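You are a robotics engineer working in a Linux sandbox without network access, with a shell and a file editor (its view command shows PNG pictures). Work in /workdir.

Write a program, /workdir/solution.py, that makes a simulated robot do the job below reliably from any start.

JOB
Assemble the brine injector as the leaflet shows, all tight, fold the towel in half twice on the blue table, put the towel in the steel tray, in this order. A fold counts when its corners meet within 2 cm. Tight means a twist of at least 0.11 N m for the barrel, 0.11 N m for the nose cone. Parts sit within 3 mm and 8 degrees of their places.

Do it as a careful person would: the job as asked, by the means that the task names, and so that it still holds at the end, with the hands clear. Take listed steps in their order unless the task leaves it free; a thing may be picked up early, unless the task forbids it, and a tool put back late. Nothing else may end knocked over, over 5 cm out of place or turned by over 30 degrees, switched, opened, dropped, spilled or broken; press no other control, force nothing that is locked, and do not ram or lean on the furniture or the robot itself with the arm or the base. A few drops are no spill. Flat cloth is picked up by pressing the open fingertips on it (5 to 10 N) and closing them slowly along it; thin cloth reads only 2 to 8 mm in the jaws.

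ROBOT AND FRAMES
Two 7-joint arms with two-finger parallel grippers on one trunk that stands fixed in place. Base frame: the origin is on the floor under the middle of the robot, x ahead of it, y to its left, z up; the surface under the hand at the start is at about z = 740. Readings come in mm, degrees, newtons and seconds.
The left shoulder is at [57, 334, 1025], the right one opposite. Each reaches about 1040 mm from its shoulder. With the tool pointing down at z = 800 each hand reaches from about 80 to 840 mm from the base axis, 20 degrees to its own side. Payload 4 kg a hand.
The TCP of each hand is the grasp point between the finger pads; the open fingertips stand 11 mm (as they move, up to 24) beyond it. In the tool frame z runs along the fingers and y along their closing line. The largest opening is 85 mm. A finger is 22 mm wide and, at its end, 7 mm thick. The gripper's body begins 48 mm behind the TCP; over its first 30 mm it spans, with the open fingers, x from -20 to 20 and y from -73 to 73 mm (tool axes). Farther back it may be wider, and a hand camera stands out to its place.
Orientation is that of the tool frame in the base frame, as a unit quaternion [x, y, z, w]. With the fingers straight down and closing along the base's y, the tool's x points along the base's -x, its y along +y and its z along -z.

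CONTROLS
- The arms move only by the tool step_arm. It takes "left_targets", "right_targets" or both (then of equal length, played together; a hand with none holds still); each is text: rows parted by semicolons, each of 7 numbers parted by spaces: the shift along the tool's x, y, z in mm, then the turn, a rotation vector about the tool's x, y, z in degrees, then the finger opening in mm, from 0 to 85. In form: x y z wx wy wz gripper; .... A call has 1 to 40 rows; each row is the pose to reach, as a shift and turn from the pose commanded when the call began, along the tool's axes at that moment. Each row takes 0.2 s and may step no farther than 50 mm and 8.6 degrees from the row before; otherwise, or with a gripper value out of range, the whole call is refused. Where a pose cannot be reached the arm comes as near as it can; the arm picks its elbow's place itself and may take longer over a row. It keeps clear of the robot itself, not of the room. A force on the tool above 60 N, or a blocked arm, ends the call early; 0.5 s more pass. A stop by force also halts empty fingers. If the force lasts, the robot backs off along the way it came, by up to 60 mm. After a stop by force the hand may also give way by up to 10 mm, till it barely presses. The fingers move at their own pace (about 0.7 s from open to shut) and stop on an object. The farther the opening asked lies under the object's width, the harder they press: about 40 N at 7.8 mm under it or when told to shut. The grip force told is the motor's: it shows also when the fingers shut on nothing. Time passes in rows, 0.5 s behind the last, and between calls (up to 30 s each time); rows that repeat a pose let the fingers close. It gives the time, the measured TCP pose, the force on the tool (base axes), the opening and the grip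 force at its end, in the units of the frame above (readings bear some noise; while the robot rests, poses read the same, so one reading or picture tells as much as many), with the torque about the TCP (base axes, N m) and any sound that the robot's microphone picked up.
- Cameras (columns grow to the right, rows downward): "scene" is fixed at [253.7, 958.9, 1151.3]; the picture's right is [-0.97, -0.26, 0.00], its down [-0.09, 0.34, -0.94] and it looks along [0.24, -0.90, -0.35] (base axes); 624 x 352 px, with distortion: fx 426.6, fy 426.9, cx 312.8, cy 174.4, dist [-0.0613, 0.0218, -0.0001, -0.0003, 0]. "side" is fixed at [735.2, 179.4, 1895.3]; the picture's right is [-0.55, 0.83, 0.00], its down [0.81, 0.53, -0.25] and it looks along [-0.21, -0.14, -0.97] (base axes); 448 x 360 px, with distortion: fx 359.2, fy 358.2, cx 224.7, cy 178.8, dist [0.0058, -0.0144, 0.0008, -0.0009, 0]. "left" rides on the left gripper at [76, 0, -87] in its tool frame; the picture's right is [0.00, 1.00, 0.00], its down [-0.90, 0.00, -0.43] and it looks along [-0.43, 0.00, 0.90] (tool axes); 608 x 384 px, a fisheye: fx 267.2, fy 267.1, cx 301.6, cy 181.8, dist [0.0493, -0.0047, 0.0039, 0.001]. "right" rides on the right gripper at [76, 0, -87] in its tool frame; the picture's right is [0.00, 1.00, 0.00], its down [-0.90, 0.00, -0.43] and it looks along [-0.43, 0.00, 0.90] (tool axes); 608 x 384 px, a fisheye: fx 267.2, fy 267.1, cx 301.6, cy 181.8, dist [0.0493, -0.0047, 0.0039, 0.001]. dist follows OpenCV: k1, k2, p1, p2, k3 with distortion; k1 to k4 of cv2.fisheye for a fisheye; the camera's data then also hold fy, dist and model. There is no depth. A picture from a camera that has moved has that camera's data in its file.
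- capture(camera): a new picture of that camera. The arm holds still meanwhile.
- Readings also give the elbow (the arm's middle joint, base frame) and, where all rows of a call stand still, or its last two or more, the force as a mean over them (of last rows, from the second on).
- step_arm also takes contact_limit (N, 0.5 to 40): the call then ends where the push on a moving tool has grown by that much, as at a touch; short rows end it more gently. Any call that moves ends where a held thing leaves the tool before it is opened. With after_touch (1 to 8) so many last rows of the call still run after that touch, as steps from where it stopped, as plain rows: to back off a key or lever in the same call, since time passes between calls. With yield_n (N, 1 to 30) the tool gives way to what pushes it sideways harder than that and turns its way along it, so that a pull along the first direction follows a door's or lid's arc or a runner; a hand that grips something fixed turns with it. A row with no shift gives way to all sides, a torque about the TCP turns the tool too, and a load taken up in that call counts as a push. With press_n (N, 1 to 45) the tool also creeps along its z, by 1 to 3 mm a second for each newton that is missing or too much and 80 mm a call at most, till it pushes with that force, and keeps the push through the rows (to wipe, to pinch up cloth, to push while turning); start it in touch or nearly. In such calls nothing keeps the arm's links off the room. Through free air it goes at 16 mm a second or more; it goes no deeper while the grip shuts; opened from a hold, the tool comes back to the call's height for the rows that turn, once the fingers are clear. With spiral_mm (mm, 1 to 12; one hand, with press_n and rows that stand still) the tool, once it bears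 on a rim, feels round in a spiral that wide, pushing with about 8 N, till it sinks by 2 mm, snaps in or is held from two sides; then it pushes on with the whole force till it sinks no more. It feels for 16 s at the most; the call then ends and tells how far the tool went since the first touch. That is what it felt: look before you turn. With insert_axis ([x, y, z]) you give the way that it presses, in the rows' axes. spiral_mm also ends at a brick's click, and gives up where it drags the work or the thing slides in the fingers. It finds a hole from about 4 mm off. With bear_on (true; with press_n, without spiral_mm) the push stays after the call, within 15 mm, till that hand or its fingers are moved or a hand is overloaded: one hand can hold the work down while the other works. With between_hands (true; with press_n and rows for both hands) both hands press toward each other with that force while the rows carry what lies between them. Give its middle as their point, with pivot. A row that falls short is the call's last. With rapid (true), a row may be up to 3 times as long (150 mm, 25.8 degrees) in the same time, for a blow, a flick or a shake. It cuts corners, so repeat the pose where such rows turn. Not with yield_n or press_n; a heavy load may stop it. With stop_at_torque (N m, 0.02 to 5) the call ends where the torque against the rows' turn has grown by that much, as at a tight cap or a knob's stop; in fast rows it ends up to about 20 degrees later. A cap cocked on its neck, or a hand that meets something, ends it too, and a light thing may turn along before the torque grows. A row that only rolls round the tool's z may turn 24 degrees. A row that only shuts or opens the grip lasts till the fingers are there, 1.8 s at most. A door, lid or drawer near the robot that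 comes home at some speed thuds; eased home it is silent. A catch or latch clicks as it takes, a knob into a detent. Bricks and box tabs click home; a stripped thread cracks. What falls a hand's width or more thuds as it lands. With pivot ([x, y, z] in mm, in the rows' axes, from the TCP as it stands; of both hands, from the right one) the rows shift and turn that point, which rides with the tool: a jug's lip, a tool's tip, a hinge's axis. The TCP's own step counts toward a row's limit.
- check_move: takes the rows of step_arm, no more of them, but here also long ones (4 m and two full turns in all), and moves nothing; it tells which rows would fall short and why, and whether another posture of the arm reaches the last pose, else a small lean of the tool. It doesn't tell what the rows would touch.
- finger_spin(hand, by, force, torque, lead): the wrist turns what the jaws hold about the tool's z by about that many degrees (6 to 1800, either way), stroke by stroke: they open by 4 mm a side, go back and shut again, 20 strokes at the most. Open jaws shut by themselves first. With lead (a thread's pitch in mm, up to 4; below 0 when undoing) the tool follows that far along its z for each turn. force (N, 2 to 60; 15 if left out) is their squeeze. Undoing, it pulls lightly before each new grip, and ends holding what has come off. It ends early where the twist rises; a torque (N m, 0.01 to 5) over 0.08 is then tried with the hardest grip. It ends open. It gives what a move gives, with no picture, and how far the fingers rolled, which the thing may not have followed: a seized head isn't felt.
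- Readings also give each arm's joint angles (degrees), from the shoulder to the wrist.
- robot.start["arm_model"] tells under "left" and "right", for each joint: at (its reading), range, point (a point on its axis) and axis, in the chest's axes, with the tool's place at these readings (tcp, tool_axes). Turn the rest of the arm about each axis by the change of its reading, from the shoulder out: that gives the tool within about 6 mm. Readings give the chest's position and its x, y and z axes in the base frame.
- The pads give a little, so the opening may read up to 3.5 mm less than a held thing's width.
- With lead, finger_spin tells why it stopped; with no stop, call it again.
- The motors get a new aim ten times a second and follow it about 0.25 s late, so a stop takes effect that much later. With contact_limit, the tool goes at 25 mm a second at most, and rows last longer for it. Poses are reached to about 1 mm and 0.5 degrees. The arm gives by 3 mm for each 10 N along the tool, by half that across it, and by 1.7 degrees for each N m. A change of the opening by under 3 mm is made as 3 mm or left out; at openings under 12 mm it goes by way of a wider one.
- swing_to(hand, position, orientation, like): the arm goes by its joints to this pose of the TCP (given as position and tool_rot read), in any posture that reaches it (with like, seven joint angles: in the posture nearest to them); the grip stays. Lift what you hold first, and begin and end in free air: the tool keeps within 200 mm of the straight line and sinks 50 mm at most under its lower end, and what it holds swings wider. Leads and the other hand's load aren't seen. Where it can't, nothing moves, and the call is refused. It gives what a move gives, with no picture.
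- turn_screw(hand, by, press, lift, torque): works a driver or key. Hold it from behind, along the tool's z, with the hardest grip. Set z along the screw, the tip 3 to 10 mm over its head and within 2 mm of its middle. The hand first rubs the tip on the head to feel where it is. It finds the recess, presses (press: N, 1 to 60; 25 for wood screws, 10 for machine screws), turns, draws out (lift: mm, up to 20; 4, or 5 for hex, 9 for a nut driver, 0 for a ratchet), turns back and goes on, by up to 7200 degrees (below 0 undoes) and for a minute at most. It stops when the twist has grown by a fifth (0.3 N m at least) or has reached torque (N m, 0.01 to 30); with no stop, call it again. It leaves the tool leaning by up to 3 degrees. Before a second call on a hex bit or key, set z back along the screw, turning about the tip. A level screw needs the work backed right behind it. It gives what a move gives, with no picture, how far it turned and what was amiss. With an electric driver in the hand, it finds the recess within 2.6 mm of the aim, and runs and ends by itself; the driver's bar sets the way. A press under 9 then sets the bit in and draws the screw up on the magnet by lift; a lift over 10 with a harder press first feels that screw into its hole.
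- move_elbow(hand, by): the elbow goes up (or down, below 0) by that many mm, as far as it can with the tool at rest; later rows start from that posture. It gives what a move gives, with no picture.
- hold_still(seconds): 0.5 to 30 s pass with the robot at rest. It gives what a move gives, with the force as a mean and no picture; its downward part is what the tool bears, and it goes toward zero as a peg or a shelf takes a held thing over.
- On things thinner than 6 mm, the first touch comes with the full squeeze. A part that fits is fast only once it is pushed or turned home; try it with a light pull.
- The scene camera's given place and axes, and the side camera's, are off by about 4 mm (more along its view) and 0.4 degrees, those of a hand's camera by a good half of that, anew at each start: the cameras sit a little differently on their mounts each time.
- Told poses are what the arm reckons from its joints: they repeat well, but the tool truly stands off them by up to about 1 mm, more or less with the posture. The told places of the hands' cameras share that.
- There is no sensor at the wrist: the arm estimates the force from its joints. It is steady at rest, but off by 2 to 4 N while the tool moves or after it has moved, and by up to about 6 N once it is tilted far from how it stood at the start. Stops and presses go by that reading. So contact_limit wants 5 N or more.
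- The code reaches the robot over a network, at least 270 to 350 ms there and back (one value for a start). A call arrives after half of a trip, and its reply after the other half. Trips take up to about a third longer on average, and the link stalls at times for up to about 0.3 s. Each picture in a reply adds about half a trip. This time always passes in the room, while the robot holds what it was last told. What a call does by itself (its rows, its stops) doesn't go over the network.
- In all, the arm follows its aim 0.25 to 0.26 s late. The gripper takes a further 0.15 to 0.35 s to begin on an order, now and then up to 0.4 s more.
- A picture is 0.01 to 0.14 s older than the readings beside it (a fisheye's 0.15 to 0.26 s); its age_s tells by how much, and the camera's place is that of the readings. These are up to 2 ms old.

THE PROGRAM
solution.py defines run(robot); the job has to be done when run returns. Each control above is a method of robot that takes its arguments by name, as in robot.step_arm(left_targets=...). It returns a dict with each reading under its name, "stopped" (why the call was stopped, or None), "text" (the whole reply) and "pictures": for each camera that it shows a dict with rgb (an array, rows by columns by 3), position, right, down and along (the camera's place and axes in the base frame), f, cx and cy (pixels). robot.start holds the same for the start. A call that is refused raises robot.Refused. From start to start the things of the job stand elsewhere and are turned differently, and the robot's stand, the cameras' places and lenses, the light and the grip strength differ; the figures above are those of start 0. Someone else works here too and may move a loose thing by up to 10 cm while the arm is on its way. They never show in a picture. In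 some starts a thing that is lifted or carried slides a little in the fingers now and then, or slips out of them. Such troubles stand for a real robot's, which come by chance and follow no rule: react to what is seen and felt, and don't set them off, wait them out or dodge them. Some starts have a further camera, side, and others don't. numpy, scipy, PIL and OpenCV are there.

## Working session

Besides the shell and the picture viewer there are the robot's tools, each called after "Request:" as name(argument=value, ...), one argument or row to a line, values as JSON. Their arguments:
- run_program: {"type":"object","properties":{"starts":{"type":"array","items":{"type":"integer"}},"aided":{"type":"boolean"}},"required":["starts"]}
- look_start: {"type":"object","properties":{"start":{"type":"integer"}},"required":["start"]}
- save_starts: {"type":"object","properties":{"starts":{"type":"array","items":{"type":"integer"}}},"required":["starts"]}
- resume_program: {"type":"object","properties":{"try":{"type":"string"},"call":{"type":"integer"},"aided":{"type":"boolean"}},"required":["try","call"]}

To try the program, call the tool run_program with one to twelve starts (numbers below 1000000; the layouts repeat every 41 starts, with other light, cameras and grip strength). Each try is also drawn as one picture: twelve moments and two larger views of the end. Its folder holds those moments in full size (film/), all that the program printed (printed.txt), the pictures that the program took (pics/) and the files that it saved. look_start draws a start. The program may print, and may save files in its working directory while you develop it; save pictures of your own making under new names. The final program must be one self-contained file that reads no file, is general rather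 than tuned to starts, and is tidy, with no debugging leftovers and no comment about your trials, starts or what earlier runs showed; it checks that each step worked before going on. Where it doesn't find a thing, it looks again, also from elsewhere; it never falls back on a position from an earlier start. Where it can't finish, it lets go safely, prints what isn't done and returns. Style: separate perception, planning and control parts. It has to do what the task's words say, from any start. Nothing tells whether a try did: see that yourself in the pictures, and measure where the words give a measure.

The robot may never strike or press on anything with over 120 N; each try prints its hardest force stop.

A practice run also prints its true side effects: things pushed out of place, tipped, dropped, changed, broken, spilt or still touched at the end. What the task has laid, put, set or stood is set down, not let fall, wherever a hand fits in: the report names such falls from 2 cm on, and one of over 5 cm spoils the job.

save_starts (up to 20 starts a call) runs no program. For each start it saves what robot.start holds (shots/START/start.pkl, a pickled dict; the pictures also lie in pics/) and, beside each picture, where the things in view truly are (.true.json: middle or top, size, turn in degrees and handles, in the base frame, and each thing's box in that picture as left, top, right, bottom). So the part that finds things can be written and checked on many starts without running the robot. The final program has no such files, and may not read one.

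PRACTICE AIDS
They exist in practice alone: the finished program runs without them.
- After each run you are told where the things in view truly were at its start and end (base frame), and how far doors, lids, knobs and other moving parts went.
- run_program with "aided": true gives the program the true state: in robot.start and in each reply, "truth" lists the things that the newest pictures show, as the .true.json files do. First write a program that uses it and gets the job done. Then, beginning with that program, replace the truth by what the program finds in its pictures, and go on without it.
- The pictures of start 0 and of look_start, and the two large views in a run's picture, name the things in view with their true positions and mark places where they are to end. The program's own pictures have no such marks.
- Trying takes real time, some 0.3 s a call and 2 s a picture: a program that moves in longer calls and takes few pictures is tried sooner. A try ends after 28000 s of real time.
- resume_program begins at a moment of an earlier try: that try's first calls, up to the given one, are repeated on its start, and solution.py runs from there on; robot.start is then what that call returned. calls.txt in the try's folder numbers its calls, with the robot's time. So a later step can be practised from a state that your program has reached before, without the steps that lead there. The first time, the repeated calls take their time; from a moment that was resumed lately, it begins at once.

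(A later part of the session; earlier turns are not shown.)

Request:
run_program(
  starts=[2,5,7,12,16,19,4,8,1,9,14,20],
  aided=true,
)

```text
start 2: the program ran to its end; ended at 429 s after 168 calls; force stops 0; side effects: none; picture: runs/011_start2/film.png
truly, at the start (base frame, mm): plunger middle [650.0, 300.0, 809.0], turned -96.0 degrees; dose collar middle [528.0, 257.0, 757.0], turned 54.0 degrees; return spring middle [806.0, 366.0, 754.0], turned 94.0 degrees; winged cap middle [379.0, 475.0, 747.0], turned 78.0 degrees; piston middle [396.0, 198.0, 749.0], turned -34.0 degrees; barrel middle [596.0, 417.0, 757.0], turned 133.0 degrees; nose cone middle [408.0, 297.0, 766.0], turned 35.0 degrees; needle middle [582.0, 273.0, 781.0], turned -96.0 degrees; needle guard middle [571.0, 189.0, 759.0], turned 9.0 degrees; wide nozzle middle [498.0, 387.0, 751.0], turned 119.0 degrees; towel middle [525.0, -96.0, 760.0], its own corners [[520.0, -44.0, 742.0], [625.0, -146.0, 743.0], [541.0, -140.0, 795.0], [400.0, -54.0, 743.0]], 27% lying open; blue table top [680.0, -75.0, 740.0], turned -90.0 degrees; tray top [520.0, -422.0, 744.0], turned -103.0 degrees; drying board middle [526.0, 312.0, 755.0], turned -96.0 degrees; leaflet middle [785.0, -38.0, 873.0], turned -105.0 degrees
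truly, at the end (base frame, mm): plunger middle [650.0, 300.0, 809.0], turned -96.0 degrees; dose collar middle [528.0, 257.0, 757.0], turned 54.0 degrees; return spring middle [806.0, 366.0, 754.0], turned 94.0 degrees; winged cap middle [379.0, 475.0, 747.0], turned 78.0 degrees; piston middle [396.0, 198.0, 749.0], turned -34.0 degrees; barrel middle [596.0, 417.0, 757.0], turned 133.0 degrees; nose cone middle [408.0, 297.0, 766.0], turned 35.0 degrees; needle middle [582.0, 273.0, 781.0], turned -96.0 degrees; needle guard middle [571.0, 189.0, 759.0], turned 9.0 degrees; wide nozzle middle [498.0, 387.0, 751.0], turned 119.0 degrees; towel middle [499.0, -103.0, 744.0], its own corners [[568.0, -273.0, 741.0], [570.0, 68.0, 741.0], [561.0, 69.0, 743.0], [540.0, -269.0, 757.0]], 49% lying open; blue table top [680.0, -75.0, 740.0], turned -90.0 degrees; tray top [520.0, -422.0, 744.0], turned -103.0 degrees; drying board middle [526.0, 312.0, 755.0], turned -96.0 degrees; leaflet middle [785.0, -38.0, 873.0], turned -105.0 degrees; steel tray middle [520.0, -422.0, 752.0], turned -103.0 degrees
time up

start 5: the program ran to its end; ended at 431 s after 146 calls; force stops 0; side effects: in towel is still touched; picture: runs/011_start5/film.png
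truly, at the start (base frame, mm): plunger middle [565.0, 270.0, 809.0], turned -90.0 degrees; dose collar middle [349.0, 239.0, 757.0], turned 46.0 degrees; return spring middle [453.0, 401.0, 754.0], turned -169.0 degrees; winged cap middle [387.0, -23.0, 747.0], turned -133.0 degrees; piston middle [345.0, 432.0, 749.0], turned -40.0 degrees; barrel middle [252.0, 370.0, 756.0], turned 109.0 degrees; nose cone middle [380.0, 137.0, 756.0], turned 85.0 degrees; needle middle [500.0, 237.0, 781.0], turned -90.0 degrees; needle guard middle [377.0, 84.0, 747.0], turned 58.0 degrees; wide nozzle middle [423.0, 400.0, 747.0], turned 10.0 degrees; towel middle [469.0, -171.0, 759.0], its own corners [[486.0, -116.0, 743.0], [555.0, -183.0, 756.0], [480.0, -217.0, 796.0], [361.0, -81.0, 743.0]], 30% lying open; blue table top [580.0, -125.0, 740.0], turned -90.0 degrees; tray top [546.0, -422.0, 744.0], turned -111.0 degrees; drying board middle [440.0, 270.0, 755.0], turned -90.0 degrees; leaflet middle [725.0, 62.0, 873.0], turned -87.0 degrees; steel tray middle [546.0, -422.0, 752.0], turned -111.0 degrees
truly, at the end (base frame, mm): plunger middle [565.0, 270.0, 809.0], turned -90.0 degrees; dose collar middle [349.0, 239.0, 757.0], turned 46.0 degrees; return spring middle [453.0, 401.0, 754.0], turned -169.0 degrees; winged cap middle [390.0, -31.0, 747.0], turned -130.0 degrees; piston middle [345.0, 432.0, 749.0], turned -40.0 degrees; barrel middle [252.0, 370.0, 756.0], turned 109.0 degrees; nose cone middle [380.0, 137.0, 756.0], turned 85.0 degrees; needle middle [500.0, 237.0, 781.0], turned -90.0 degrees; needle guard middle [377.0, 84.0, 747.0], turned 58.0 degrees; wide nozzle middle [423.0, 400.0, 747.0], turned 10.0 degrees; towel middle [342.0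, -138.0, 753.0], its own corners [[433.0, -226.0, 749.0], [363.0, -3.0, 748.0], [309.0, -201.0, 750.0], [315.0, -304.0, 751.0]], 39% lying open; blue table top [580.0, -125.0, 740.0], turned -90.0 degrees; tray top [546.0, -422.0, 744.0], turned -111.0 degrees; drying board middle [440.0, 270.0, 755.0], turned -90.0 degrees; leaflet middle [725.0, 62.0, 873.0], turned -87.0 degrees
time up

start 7: the program ran to its end; ended at 312 s after 127 calls; force stops 0; side effects: none; picture: runs/011_start7/film.png
truly, at the start (base frame, mm): plunger middle [762.0, 447.0, 809.0], turned -80.0 degrees; dose collar middle [620.0, 544.0, 747.0], turned -168.0 degrees; return spring middle [539.0, 464.0, 764.0], turned -61.0 degrees; winged cap middle [544.0, 224.0, 747.0], turned 17.0 degrees; piston middle [443.0, 242.0, 749.0], turned 37.0 degrees; barrel middle [399.0, 459.0, 756.0], turned 81.0 degrees; nose cone middle [589.0, 372.0, 766.0], turned -24.0 degrees; needle middle [704.0, 404.0, 781.0], turned -80.0 degrees; needle guard middle [521.0, 412.0, 757.0], turned 84.0 degrees; wide nozzle middle [811.0, 431.0, 747.0], turned -112.0 degrees; towel middle [587.0, 17.0, 759.0], its own corners [[602.0, 77.0, 743.0], [671.0, -45.0, 751.0], [540.0, -7.0, 806.0], [481.0, 109.0, 744.0]], 31% lying open; blue table top [730.0, 25.0, 740.0], turned -90.0 degrees; tray top [563.0, -287.0, 744.0], turned -115.0 degrees; drying board middle [639.0, 426.0, 755.0], turned -80.0 degrees
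truly, at the end (base frame, mm): plunger middle [762.0, 447.0, 809.0], turned -80.0 degrees; dose collar middle [620.0, 544.0, 747.0], turned -168.0 degrees; return spring middle [539.0, 464.0, 764.0], turned -61.0 degrees; winged cap middle [544.0, 224.0, 747.0], turned 17.0 degrees; piston middle [444.0, 240.0, 749.0], turned 40.0 degrees; barrel middle [399.0, 459.0, 756.0], turned 81.0 degrees; nose cone middle [589.0, 372.0, 766.0], turned -24.0 degrees; needle middle [704.0, 404.0, 781.0], turned -80.0 degrees; needle guard middle [521.0, 412.0, 757.0], turned 84.0 degrees; wide nozzle middle [811.0, 431.0, 747.0], turned -112.0 degrees; towel middle [542.0, 22.0, 743.0], its own corners [[466.0, 166.0, 744.0], [466.0, 167.0, 753.0], [448.0, -112.0, 742.0], [458.0, -125.0, 741.0]], 49% lying open; blue table top [730.0, 25.0, 740.0], turned -90.0 degrees; tray top [563.0, -287.0, 744.0], turned -115.0 degrees; drying board middle [639.0, 426.0, 755.0], turned -80.0 degrees; steel tray middle [563.0, -287.0, 752.0], turned -115.0 degrees; leaflet middle [878.0, 49.0, 873.0], turned -101.0 degrees
time up

start 12: the program ran to its end; ended at 431 s after 137 calls; force stops 0; side effects: none; picture: runs/011_start12/film.png
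truly, at the start (base frame, mm): plunger middle [520.0, 321.0, 809.0], turned -84.0 degrees; dose collar middle [264.0, 434.0, 747.0], turned 6.0 degrees; return spring middle [383.0, 32.0, 754.0], turned -42.0 degrees; winged cap middle [489.0, 469.0, 747.0], turned 14.0 degrees; piston middle [271.0, 114.0, 749.0], turned 86.0 degrees; barrel middle [407.0, 450.0, 756.0], turned -113.0 degrees; nose cone middle [306.0, 292.0, 766.0], turned 43.0 degrees; needle middle [458.0, 282.0, 781.0], turned -84.0 degrees; needle guard middle [465.0, 170.0, 759.0], turned -9.0 degrees; wide nozzle middle [575.0, 295.0, 747.0], turned 4.0 degrees; towel middle [354.0, -110.0, 759.0], its own corners [[349.0, -50.0, 747.0], [441.0, -103.0, 783.0], [328.0, -131.0, 786.0], [245.0, -59.0, 744.0]], 25% lying open; blue table top [530.0, -75.0, 740.0], turned -90.0 degrees; tray top [490.0, -496.0, 744.0], turned -88.0 degrees; drying board middle [395.0, 309.0, 755.0], turned -84.0 degrees; leaflet middle [727.0, -86.0, 873.0], turned -84.0 degrees
truly, at the end (base frame, mm): plunger middle [520.0, 321.0, 809.0], turned -84.0 degrees; dose collar middle [264.0, 434.0, 747.0], turned 6.0 degrees; return spring middle [398.0, 68.0, 746.0], turned -24.0 degrees; winged cap middle [489.0, 469.0, 747.0], turned 14.0 degrees; piston middle [271.0, 114.0, 749.0], turned 86.0 degrees; barrel middle [407.0, 450.0, 756.0], turned -113.0 degrees; nose cone middle [306.0, 292.0, 766.0], turned 43.0 degrees; needle middle [458.0, 282.0, 781.0], turned -84.0 degrees; needle guard middle [465.0, 170.0, 759.0], turned -9.0 degrees; wide nozzle middle [575.0, 295.0, 747.0], turned 4.0 degrees; towel middle [394.0, -186.0, 746.0], its own corners [[242.0, -233.0, 755.0], [531.0, -93.0, 741.0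], [572.0, -129.0, 741.0], [229.0, -136.0, 752.0]], 46% lying open; blue table top [530.0, -75.0, 740.0], turned -90.0 degrees; tray top [490.0, -496.0, 744.0], turned -88.0 degrees; leaflet middle [727.0, -86.0, 873.0], turned -84.0 degrees; steel tray middle [490.0, -496.0, 752.0], turned -88.0 degrees
time up

start 16: the program ran to its end; ended at 438 s after 149 calls; force stops 0; side effects: in towel is still touched; picture: runs/011_start16/film.png
truly, at the start (base frame, mm): plunger middle [615.0, 420.0, 809.0], turned -90.0 degrees; dose collar middle [369.0, 350.0, 752.0], turned 72.0 degrees; return spring middle [541.0, 339.0, 746.0], turned 180.0 degrees; winged cap middle [439.0, 185.0, 747.0], turned -67.0 degrees; piston middle [689.0, 379.0, 749.0], turned 116.0 degrees; barrel middle [432.0, 538.0, 756.0], turned 46.0 degrees; nose cone middle [440.0, 289.0, 756.0], turned 91.0 degrees; needle middle [550.0, 387.0, 781.0], turned -90.0 degrees; needle guard middle [486.0, 348.0, 747.0], turned 7.0 degrees; wide nozzle middle [354.0, 491.0, 747.0], turned -177.0 degrees; towel middle [489.0, -43.0, 758.0], its own corners [[483.0, 4.0, 741.0], [581.0, -114.0, 741.0], [476.0, -88.0, 794.0], [389.0, 56.0, 743.0]], 34% lying open; blue table top [630.0, 25.0, 740.0], turned -90.0 degrees; tray top [459.0, -318.0, 744.0], turned -88.0 degrees; drying board middle [490.0, 420.0, 755.0], turned -90.0 degrees; leaflet middle [734.0, 82.0, 873.0], turned -94.0 degrees
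truly, at the end (base frame, mm): plunger middle [615.0, 420.0, 809.0], turned -90.0 degrees; dose collar middle [369.0, 350.0, 752.0], turned 72.0 degrees; return spring middle [541.0, 339.0, 746.0], turned 180.0 degrees; winged cap middle [438.0, 201.0, 747.0], turned -42.0 degrees; piston middle [689.0, 379.0, 749.0], turned 116.0 degrees; barrel middle [432.0, 538.0, 756.0], turned 46.0 degrees; nose cone middle [440.0, 289.0, 756.0], turned 91.0 degrees; needle middle [550.0, 387.0, 781.0], turned -90.0 degrees; needle guard middle [486.0, 348.0, 747.0], turned 7.0 degrees; wide nozzle middle [354.0, 491.0, 747.0], turned -177.0 degrees; towel middle [493.0, -1.0, 744.0], its own corners [[415.0, -170.0, 745.0], [426.0, 125.0, 740.0], [488.0, 106.0, 752.0], [455.0, -169.0, 751.0]], 49% lying open; blue table top [630.0, 25.0, 740.0], turned -90.0 degrees; tray top [459.0, -318.0, 744.0], turned -88.0 degrees; steel tray middle [459.0, -318.0, 752.0], turned -88.0 degrees; leaflet middle [734.0, 82.0, 873.0], turned -94.0 degrees; drying board middle [490.0, 420.0, 755.0], turned -90.0 degrees
time up

start 19: the program ran to its end; ended at 432 s after 136 calls; force stops 0; side effects: in towel is still touched; picture: runs/011_start19/film.png
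truly, at the start (base frame, mm): plunger middle [649.0, 428.0, 809.0], turned -96.0 degrees; dose collar middle [409.0, 447.0, 757.0], turned -174.0 degrees; return spring middle [542.0, 574.0, 754.0], turned 37.0 degrees; winged cap middle [410.0, 142.0, 747.0], turned 58.0 degrees; piston middle [464.0, 335.0, 749.0], turned -51.0 degrees; barrel middle [531.0, 243.0, 756.0], turned -81.0 degrees; nose cone middle [518.0, 330.0, 756.0], turned 180.0 degrees; needle middle [581.0, 402.0, 781.0], turned -96.0 degrees; needle guard middle [368.0, 425.0, 757.0], turned -133.0 degrees; wide nozzle middle [385.0, 542.0, 747.0], turned -127.0 degrees; towel middle [556.0, 18.0, 760.0], its own corners [[577.0, 79.0, 746.0], [647.0, -11.0, 751.0], [537.0, -7.0, 787.0], [482.0, 125.0, 745.0]], 26% lying open; blue table top [680.0, 25.0, 740.0], turned -90.0 degrees; tray top [564.0, -243.0, 744.0], turned -87.0 degrees; drying board middle [525.0, 442.0, 755.0], turned -96.0 degrees
truly, at the end (base frame, mm): plunger middle [649.0, 428.0, 809.0], turned -96.0 degrees; dose collar middle [409.0, 447.0, 757.0], turned -174.0 degrees; return spring middle [542.0, 574.0, 754.0], turned 37.0 degrees; winged cap middle [411.0, 142.0, 747.0], turned 60.0 degrees; piston middle [464.0, 335.0, 749.0], turned -51.0 degrees; barrel middle [531.0, 243.0, 756.0], turned -81.0 degrees; nose cone middle [518.0, 330.0, 756.0], turned 180.0 degrees; needle middle [581.0, 402.0, 781.0], turned -96.0 degrees; needle guard middle [368.0, 425.0, 757.0], turned -133.0 degrees; wide nozzle middle [385.0, 542.0, 747.0], turned -127.0 degrees; towel middle [497.0, -159.0, 912.0], its own corners [[357.0, -186.0, 776.0], [355.0, -184.0, 918.0], [648.0, -153.0, 937.0], [640.0, -146.0, 770.0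]], 10% lying open; blue table top [680.0, 25.0, 740.0], turned -90.0 degrees; tray top [564.0, -243.0, 744.0], turned -87.0 degrees; steel tray middle [564.0, -243.0, 752.0], turned -87.0 degrees; leaflet middle [876.0, 143.0, 873.0], turned -85.0 degrees
time up

start 4: the program ran to its end; ended at 434 s after 151 calls; force stops 0; side effects: in towel is still touched; picture: runs/011_start4/film.png
truly, at the start (base frame, mm): plunger middle [615.0, 370.0, 809.0], turned -90.0 degrees; dose collar middle [492.0, 300.0, 752.0], turned 175.0 degrees; return spring middle [423.0, 238.0, 754.0], turned 75.0 degrees; winged cap middle [454.0, 124.0, 747.0], turned 122.0 degrees; piston middle [400.0, 349.0, 759.0], turned -112.0 degrees; barrel middle [530.0, 243.0, 768.0], turned -32.0 degrees; nose cone middle [410.0, 488.0, 756.0], turned -117.0 degrees; needle middle [550.0, 337.0, 781.0], turned -90.0 degrees; needle guard middle [314.0, 298.0, 747.0], turned 128.0 degrees; wide nozzle middle [318.0, 382.0, 747.0], turned -105.0 degrees; towel middle [514.0, -7.0, 761.0], its own corners [[512.0, 36.0, 741.0], [616.0, 1.0, 762.0], [521.0, -47.0, 799.0], [409.0, 49.0, 743.0]], 25% lying open; blue table top [630.0, -25.0, 740.0], turned -90.0 degrees; tray top [455.0, -397.0, 744.0], turned -104.0 degrees; drying board middle [490.0, 370.0, 755.0], turned -90.0 degrees; leaflet middle [735.0, 50.0, 873.0], turned -101.0 degrees
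truly, at the end (base frame, mm): plunger middle [615.0, 370.0, 809.0], turned -90.0 degrees; dose collar middle [492.0, 300.0, 752.0], turned 175.0 degrees; return spring middle [423.0, 238.0, 754.0], turned 75.0 degrees; winged cap middle [405.0, 185.0, 747.0], turned 118.0 degrees; piston middle [400.0, 349.0, 759.0], turned -112.0 degrees; barrel middle [530.0, 243.0, 768.0], turned -32.0 degrees; nose cone middle [410.0, 488.0, 756.0], turned -117.0 degrees; needle middle [550.0, 337.0, 781.0], turned -90.0 degrees; needle guard middle [314.0, 298.0, 747.0], turned 128.0 degrees; wide nozzle middle [318.0, 382.0, 747.0], turned -105.0 degrees; towel middle [292.0, -42.0, 923.0], its own corners [[317.0, 127.0, 880.0], [289.0, -221.0, 894.0], [301.0, -208.0, 832.0], [299.0, 125.0, 859.0]], 14% lying open; blue table top [630.0, -25.0, 740.0], turned -90.0 degrees; tray top [455.0, -397.0, 744.0], turned -104.0 degrees; steel tray middle [455.0, -397.0, 752.0], turned -104.0 degrees; drying board middle [490.0, 370.0, 755.0], turned -90.0 degrees
time up

start 8: the program ran to its end; ended at 436 s after 150 calls; force stops 0; side effects: in towel is still touched; picture: runs/011_start8/film.png
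truly, at the start (base frame, mm): plunger middle [768.0, 378.0, 809.0], turned -89.0 degrees; dose collar middle [598.0, 420.0, 757.0], turned 145.0 degrees; return spring middle [584.0, 534.0, 754.0], turned 67.0 degrees; winged cap middle [493.0, 103.0, 747.0], turned 10.0 degrees; piston middle [524.0, 274.0, 749.0], turned 5.0 degrees; barrel middle [459.0, 334.0, 762.0], turned -178.0 degrees; nose cone middle [458.0, 244.0, 756.0], turned -122.0 degrees; needle middle [704.0, 343.0, 781.0], turned -89.0 degrees; needle guard middle [451.0, 496.0, 747.0], turned 21.0 degrees; wide nozzle middle [803.0, 469.0, 747.0], turned -94.0 degrees; towel middle [558.0, -32.0, 759.0], its own corners [[569.0, 23.0, 743.0], [652.0, -44.0, 751.0], [554.0, -81.0, 794.0], [443.0, 40.0, 743.0]], 30% lying open; blue table top [680.0, -25.0, 740.0], turned -90.0 degrees; tray top [512.0, -407.0, 744.0], turned -73.0 degrees; drying board middle [643.0, 375.0, 755.0], turned -89.0 degrees
truly, at the end (base frame, mm): plunger middle [768.0, 378.0, 809.0], turned -89.0 degrees; dose collar middle [598.0, 420.0, 757.0], turned 145.0 degrees; return spring middle [584.0, 534.0, 754.0], turned 67.0 degrees; winged cap middle [493.0, 103.0, 747.0], turned 10.0 degrees; piston middle [524.0, 274.0, 749.0], turned 5.0 degrees; barrel middle [459.0, 334.0, 762.0], turned -178.0 degrees; nose cone middle [458.0, 244.0, 756.0], turned -122.0 degrees; needle middle [704.0, 343.0, 781.0], turned -89.0 degrees; needle guard middle [451.0, 496.0, 747.0], turned 21.0 degrees; wide nozzle middle [803.0, 469.0, 747.0], turned -94.0 degrees; towel middle [590.0, -118.0, 749.0], its own corners [[457.0, -147.0, 741.0], [469.0, 29.0, 741.0], [656.0, 13.0, 753.0], [606.0, -250.0, 743.0]], 53% lying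 open; blue table top [680.0, -25.0, 740.0], turned -90.0 degrees; tray top [512.0, -407.0, 744.0], turned -73.0 degrees; leaflet middle [873.0, -9.0, 873.0], turned -83.0 degrees; steel tray middle [512.0, -407.0, 752.0], turned -73.0 degrees; drying board middle [643.0, 375.0, 755.0], turned -89.0 degrees
time up

start 1: the program ran to its end; ended at 1002 s after 402 calls; force stops 2, the hardest at 70 N; side effects: none; picture: runs/011_start1/film.png
truly, at the start (base frame, mm): plunger middle [615.0, 320.0, 809.0], turned -90.0 degrees; dose collar middle [437.0, 111.0, 747.0], turned 180.0 degrees; return spring middle [592.0, 478.0, 754.0], turned -116.0 degrees; winged cap middle [400.0, 180.0, 747.0], turned -90.0 degrees; piston middle [317.0, 171.0, 749.0], turned -75.0 degrees; barrel middle [433.0, 419.0, 756.0], turned 34.0 degrees; nose cone middle [377.0, 68.0, 756.0], turned -132.0 degrees; needle middle [550.0, 287.0, 781.0], turned -90.0 degrees; needle guard middle [420.0, 289.0, 757.0], turned 162.0 degrees; wide nozzle middle [401.0, 236.0, 748.0], turned -125.0 degrees; towel middle [441.0, -77.0, 759.0], its own corners [[437.0, -33.0, 741.0], [548.0, -107.0, 767.0], [413.0, -105.0, 795.0], [362.0, 33.0, 744.0]], 30% lying open; blue table top [630.0, -75.0, 740.0], turned -90.0 degrees; tray top [575.0, -480.0, 744.0], turned -65.0 degrees; drying board middle [490.0, 320.0, 755.0], turned -90.0 degrees
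truly, at the end (base frame, mm): plunger middle [474.0, 192.0, 761.0], turned -73.0 degrees; dose collar middle [505.0, 201.0, 761.0], turned 90.0 degrees; return spring middle [485.0, 195.0, 760.0], turned 117.0 degrees; winged cap middle [464.0, 189.0, 760.0], turned 107.0 degrees; piston middle [420.0, 175.0, 759.0], turned -74.0 degrees; barrel middle [427.0, 177.0, 760.0], turned -73.0 degrees; nose cone middle [385.0, 164.0, 760.0], turned -72.0 degrees; needle middle [348.0, 153.0, 760.0], turned 107.0 degrees; needle guard middle [580.0, 170.0, 778.0], turned -83.0 degrees; wide nozzle middle [401.0, 236.0, 748.0], turned -125.0 degrees; towel middle [441.0, -77.0, 759.0], its own corners [[437.0, -33.0, 741.0], [548.0, -107.0, 767.0], [413.0, -105.0, 795.0], [362.0, 33.0, 744.0]], 30% lying open; blue table top [630.0, -75.0, 740.0], turned -90.0 degrees; tray top [575.0, -480.0, 744.0], turned -65.0 degrees; drying board middle [489.0, 320.0, 755.0], turned -90.0 degrees; leaflet middle [843.0, -51.0, 873.0], turned -86.0 degrees
At the needle guard: an arm was stopped on its way: stopped in row 6 (left hand): the force on the tool passed its limit at 70 N (the readings are from after the stop); the commanded pose is now the measured one
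At the needle guard: an arm was stopped on its way: stopped in row 3 (left hand): the force on the tool passed its limit at 70 N (the readings are from after the stop); the commanded pose is now the measured one
At the needle guard: the needle guard is not on its seat
At the needle guard: the needle guard does not stay in its place
time up

start 9: the program ran to its end; ended at 1001 s after 348 calls; force stops 0; side effects: none; picture: runs/011_start9/film.png
truly, at the start (base frame, mm): plunger middle [779.0, 337.0, 809.0], turned -88.0 degrees; dose collar middle [617.0, 218.0, 747.0], turned 164.0 degrees; return spring middle [837.0, 386.0, 754.0], turned 62.0 degrees; winged cap middle [564.0, 56.0, 747.0], turned -152.0 degrees; piston middle [887.0, 254.0, 749.0], turned 75.0 degrees; barrel middle [588.0, 291.0, 766.0], turned 21.0 degrees; nose cone middle [714.0, 240.0, 763.0], turned -179.0 degrees; needle middle [715.0, 302.0, 781.0], turned -88.0 degrees; needle guard middle [533.0, 195.0, 747.0], turned 99.0 degrees; wide nozzle middle [653.0, 448.0, 747.0], turned -18.0 degrees; towel middle [654.0, -173.0, 759.0], its own corners [[650.0, -129.0, 741.0], [747.0, -199.0, 750.0], [663.0, -209.0, 787.0], [557.0, -80.0, 745.0]], 26% lying open; blue table top [780.0, -75.0, 740.0], turned -90.0 degrees; tray top [627.0, -426.0, 744.0], turned -114.0 degrees; drying board middle [654.0, 333.0, 755.0], turned -88.0 degrees; steel tray middle [627.0, -426.0, 752.0], turned -114.0 degrees
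truly, at the end (base frame, mm): plunger middle [730.0, 170.0, 811.0], turned -90.0 degrees; dose collar middle [730.0, 170.0, 775.0], turned -74.0 degrees; return spring middle [730.0, 170.0, 796.0], turned 16.0 degrees; winged cap middle [730.0, 171.0, 817.0], turned -90.0 degrees; piston middle [730.0, 170.0, 868.0], turned 64.0 degrees; barrel middle [730.0, 171.0, 856.0], turned 93.0 degrees; nose cone middle [730.0, 171.0, 900.0], turned -91.0 degrees; needle middle [715.0, 302.0, 781.0], turned -88.0 degrees; needle guard middle [533.0, 195.0, 747.0], turned 99.0 degrees; wide nozzle middle [653.0, 448.0, 747.0], turned -18.0 degrees; towel middle [654.0, -173.0, 759.0], its own corners [[650.0, -129.0, 741.0], [747.0, -199.0, 750.0], [663.0, -209.0, 787.0], [557.0, -80.0, 745.0]], 26% lying open; blue table top [780.0, -75.0, 740.0], turned -90.0 degrees; tray top [627.0, -426.0, 744.0], turned -114.0 degrees; drying board middle [654.0, 333.0, 755.0], turned -88.0 degrees; leaflet middle [966.0, -13.0, 873.0], turned -94.0 degrees
At the return spring: the return spring is not to be seen in the fingers
At the return spring: the return spring is not to be seen in the fingers
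At the barrel: the thread of the barrel does not take
time up

start 14: the program ran to its end; ended at 1001 s after 374 calls; force stops 0; side effects: in nose is still touched; picture: runs/011_start14/film.png
truly, at the start (base frame, mm): plunger middle [604.0, 325.0, 809.0], turned -89.0 degrees; dose collar middle [559.0, 355.0, 757.0], turned -51.0 degrees; return spring middle [510.0, 453.0, 754.0], turned -161.0 degrees; winged cap middle [527.0, 38.0, 747.0], turned 31.0 degrees; piston middle [387.0, 179.0, 749.0], turned 165.0 degrees; barrel middle [552.0, 228.0, 768.0], turned 0.0 degrees; nose cone middle [344.0, 90.0, 756.0], turned 150.0 degrees; needle middle [540.0, 291.0, 781.0], turned -89.0 degrees; needle guard middle [611.0, 238.0, 747.0], turned 63.0 degrees; wide nozzle middle [571.0, 170.0, 759.0], turned -46.0 degrees; towel middle [529.0, -79.0, 757.0], its own corners [[554.0, -38.0, 743.0], [631.0, -133.0, 766.0], [513.0, -189.0, 741.0], [462.0, 45.0, 745.0]], 34% lying open; blue table top [630.0, -75.0, 740.0], turned -90.0 degrees; tray top [549.0, -408.0, 744.0], turned -90.0 degrees; drying board middle [479.0, 323.0, 755.0], turned -89.0 degrees; leaflet middle [779.0, -40.0, 873.0], turned -111.0 degrees
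truly, at the end (base frame, mm): plunger middle [580.0, 170.0, 811.0], turned -90.0 degrees; dose collar middle [580.0, 170.0, 775.0], turned -163.0 degrees; return spring middle [580.0, 171.0, 796.0], turned 70.0 degrees; winged cap middle [580.0, 171.0, 817.0], turned 91.0 degrees; piston middle [580.0, 170.0, 868.0], turned -45.0 degrees; barrel middle [580.0, 171.0, 856.0], turned 82.0 degrees; nose cone middle [580.0, 171.0, 914.0], turned -108.0 degrees; needle middle [540.0, 291.0, 781.0], turned -89.0 degrees; needle guard middle [611.0, 238.0, 747.0], turned 63.0 degrees; wide nozzle middle [606.0, 482.0, 760.0], turned 94.0 degrees; towel middle [529.0, -78.0, 757.0], its own corners [[554.0, -38.0, 743.0], [631.0, -133.0, 766.0], [513.0, -189.0, 741.0], [456.0, 55.0, 742.0]], 36% lying open; blue table top [630.0, -75.0, 740.0], turned -90.0 degrees; tray top [549.0, -408.0, 744.0], turned -90.0 degrees; leaflet middle [779.0, -40.0, 873.0], turned -111.0 degrees; drying board middle [479.0, 323.0, 755.0], turned -89.0 degrees
At the return spring: an arm was stopped on its way: stopped in row 1 (right hand): the arm was blocked (upper arm on something outside); the commanded pose is now the measured one
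At the barrel: the thread of the barrel does not take
At the barrel: the barrel is not to be seen in the fingers
time up

start 20: the program ran to its end; ended at 797 s after 362 calls; force stops 0; side effects: none; picture: runs/011_start20/film.png
truly, at the start (base frame, mm): plunger middle [662.0, 263.0, 809.0], turned -92.0 degrees; dose collar middle [566.0, 361.0, 747.0], turned 160.0 degrees; return spring middle [432.0, 139.0, 754.0], turned -161.0 degrees; winged cap middle [422.0, 376.0, 747.0], turned -19.0 degrees; piston middle [483.0, 5.0, 749.0], turned -54.0 degrees; barrel middle [517.0, 247.0, 767.0], turned 128.0 degrees; nose cone middle [450.0, 210.0, 766.0], turned -16.0 degrees; needle middle [596.0, 232.0, 781.0], turned -92.0 degrees; needle guard middle [625.0, 123.0, 759.0], turned 48.0 degrees; wide nozzle middle [339.0, 326.0, 747.0], turned 131.0 degrees; towel middle [570.0, -230.0, 760.0], its own corners [[572.0, -173.0, 743.0], [684.0, -222.0, 768.0], [566.0, -255.0, 795.0], [468.0, -171.0, 743.0]], 27% lying open; blue table top [680.0, -125.0, 740.0], turned -90.0 degrees; tray top [627.0, -465.0, 744.0], turned -103.0 degrees; drying board middle [537.0, 267.0, 755.0], turned -92.0 degrees
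truly, at the end (base frame, mm): plunger middle [632.0, 126.0, 817.0], turned -94.0 degrees; dose collar middle [632.0, 118.0, 781.0], turned 120.0 degrees; return spring middle [522.0, 432.0, 746.0], turned 14.0 degrees; winged cap middle [422.0, 376.0, 747.0], turned -19.0 degrees; piston middle [483.0, 5.0, 749.0], turned -54.0 degrees; barrel middle [517.0, 247.0, 767.0], turned 128.0 degrees; nose cone middle [450.0, 210.0, 766.0], turned -16.0 degrees; needle middle [596.0, 232.0, 781.0], turned -92.0 degrees; needle guard middle [582.0, -32.0, 766.0], turned -176.0 degrees; wide nozzle middle [339.0, 326.0, 747.0], turned 131.0 degrees; towel middle [570.0, -230.0, 760.0], its own corners [[572.0, -173.0, 743.0], [684.0, -222.0, 768.0], [566.0, -255.0, 795.0], [468.0, -171.0, 743.0]], 27% lying open; blue table top [680.0, -125.0, 740.0], turned -90.0 degrees; tray top [627.0, -465.0, 744.0], turned -103.0 degrees; drying board middle [537.0, 267.0, 755.0], turned -92.0 degrees; leaflet middle [842.0, -74.0, 873.0], turned -95.0 degrees
At the return spring: the return spring has slid too far in the fingers
At the return spring: the hand got no hold of the return spring
At the return spring: no hand can get at the return spring
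At the return spring: no hand can get at the return spring
At the return spring: no hand can get at the return spring
At the return spring: no hand can get at the return spring
At the return spring: no hand can get at the return spring
At the return spring: no hand can get at the return spring
At the return spring: no hand can get at the return spring
At the return spring: no hand can get at the return spring
At the return spring: no hand can get at the return spring
At the return spring: no hand can get at the return spring
At the return spring: no hand can get at the return spring
At the return spring: no hand can get at the return spring
FAIL <run_path>.Failure: the return spring could not be fitted
```

Request:
run_program(
  starts=[40],
  aided=true,
)

```text
start 40: the program ran to its end; ended at 0 s after 0 calls; force stops 0; side effects: none; picture: runs/012_start40/film.png
truly, at the start (base frame, mm): plunger middle [715.0, 320.0, 809.0], turned -90.0 degrees; dose collar middle [681.0, 423.0, 747.0], turned -32.0 degrees; return spring middle [749.0, 212.0, 754.0], turned -153.0 degrees; winged cap middle [434.0, 491.0, 747.0], turned -85.0 degrees; piston middle [627.0, 463.0, 749.0], turned -171.0 degrees; barrel middle [439.0, 173.0, 756.0], turned 24.0 degrees; nose cone middle [516.0, 427.0, 756.0], turned 55.0 degrees; needle middle [650.0, 287.0, 781.0], turned -90.0 degrees; needle guard middle [438.0, 216.0, 747.0], turned -107.0 degrees; wide nozzle middle [777.0, 365.0, 747.0], turned 64.0 degrees; towel middle [559.0, -154.0, 758.0], its own corners [[570.0, -99.0, 743.0], [666.0, -157.0, 778.0], [572.0, -191.0, 789.0], [439.0, -90.0, 743.0]], 28% lying open; blue table top [730.0, -75.0, 740.0], turned -90.0 degrees; tray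 top [592.0, -382.0, 744.0], turned -102.0 degrees; drying board middle [590.0, 320.0, 755.0], turned -90.0 degrees
truly, at the end (base frame, mm): plunger middle [715.0, 320.0, 809.0], turned -90.0 degrees; dose collar middle [681.0, 423.0, 747.0], turned -32.0 degrees; return spring middle [749.0, 212.0, 754.0], turned -153.0 degrees; winged cap middle [434.0, 491.0, 747.0], turned -85.0 degrees; piston middle [627.0, 463.0, 749.0], turned -171.0 degrees; barrel middle [439.0, 173.0, 756.0], turned 24.0 degrees; nose cone middle [516.0, 427.0, 756.0], turned 55.0 degrees; needle middle [650.0, 287.0, 781.0], turned -90.0 degrees; needle guard middle [438.0, 216.0, 747.0], turned -107.0 degrees; wide nozzle middle [777.0, 365.0, 747.0], turned 64.0 degrees; towel middle [559.0, -154.0, 758.0], its own corners [[570.0, -99.0, 743.0], [666.0, -157.0, 778.0], [572.0, -191.0, 789.0], [439.0, -90.0, 743.0]], 28% lying open; blue table top [730.0, -75.0, 740.0], turned -90.0 degrees; tray top [592.0, -382.0, 744.0], turned -102.0 degrees; drying board middle [590.0, 320.0, 755.0], turned -90.0 degrees
1798355208.0148287
```

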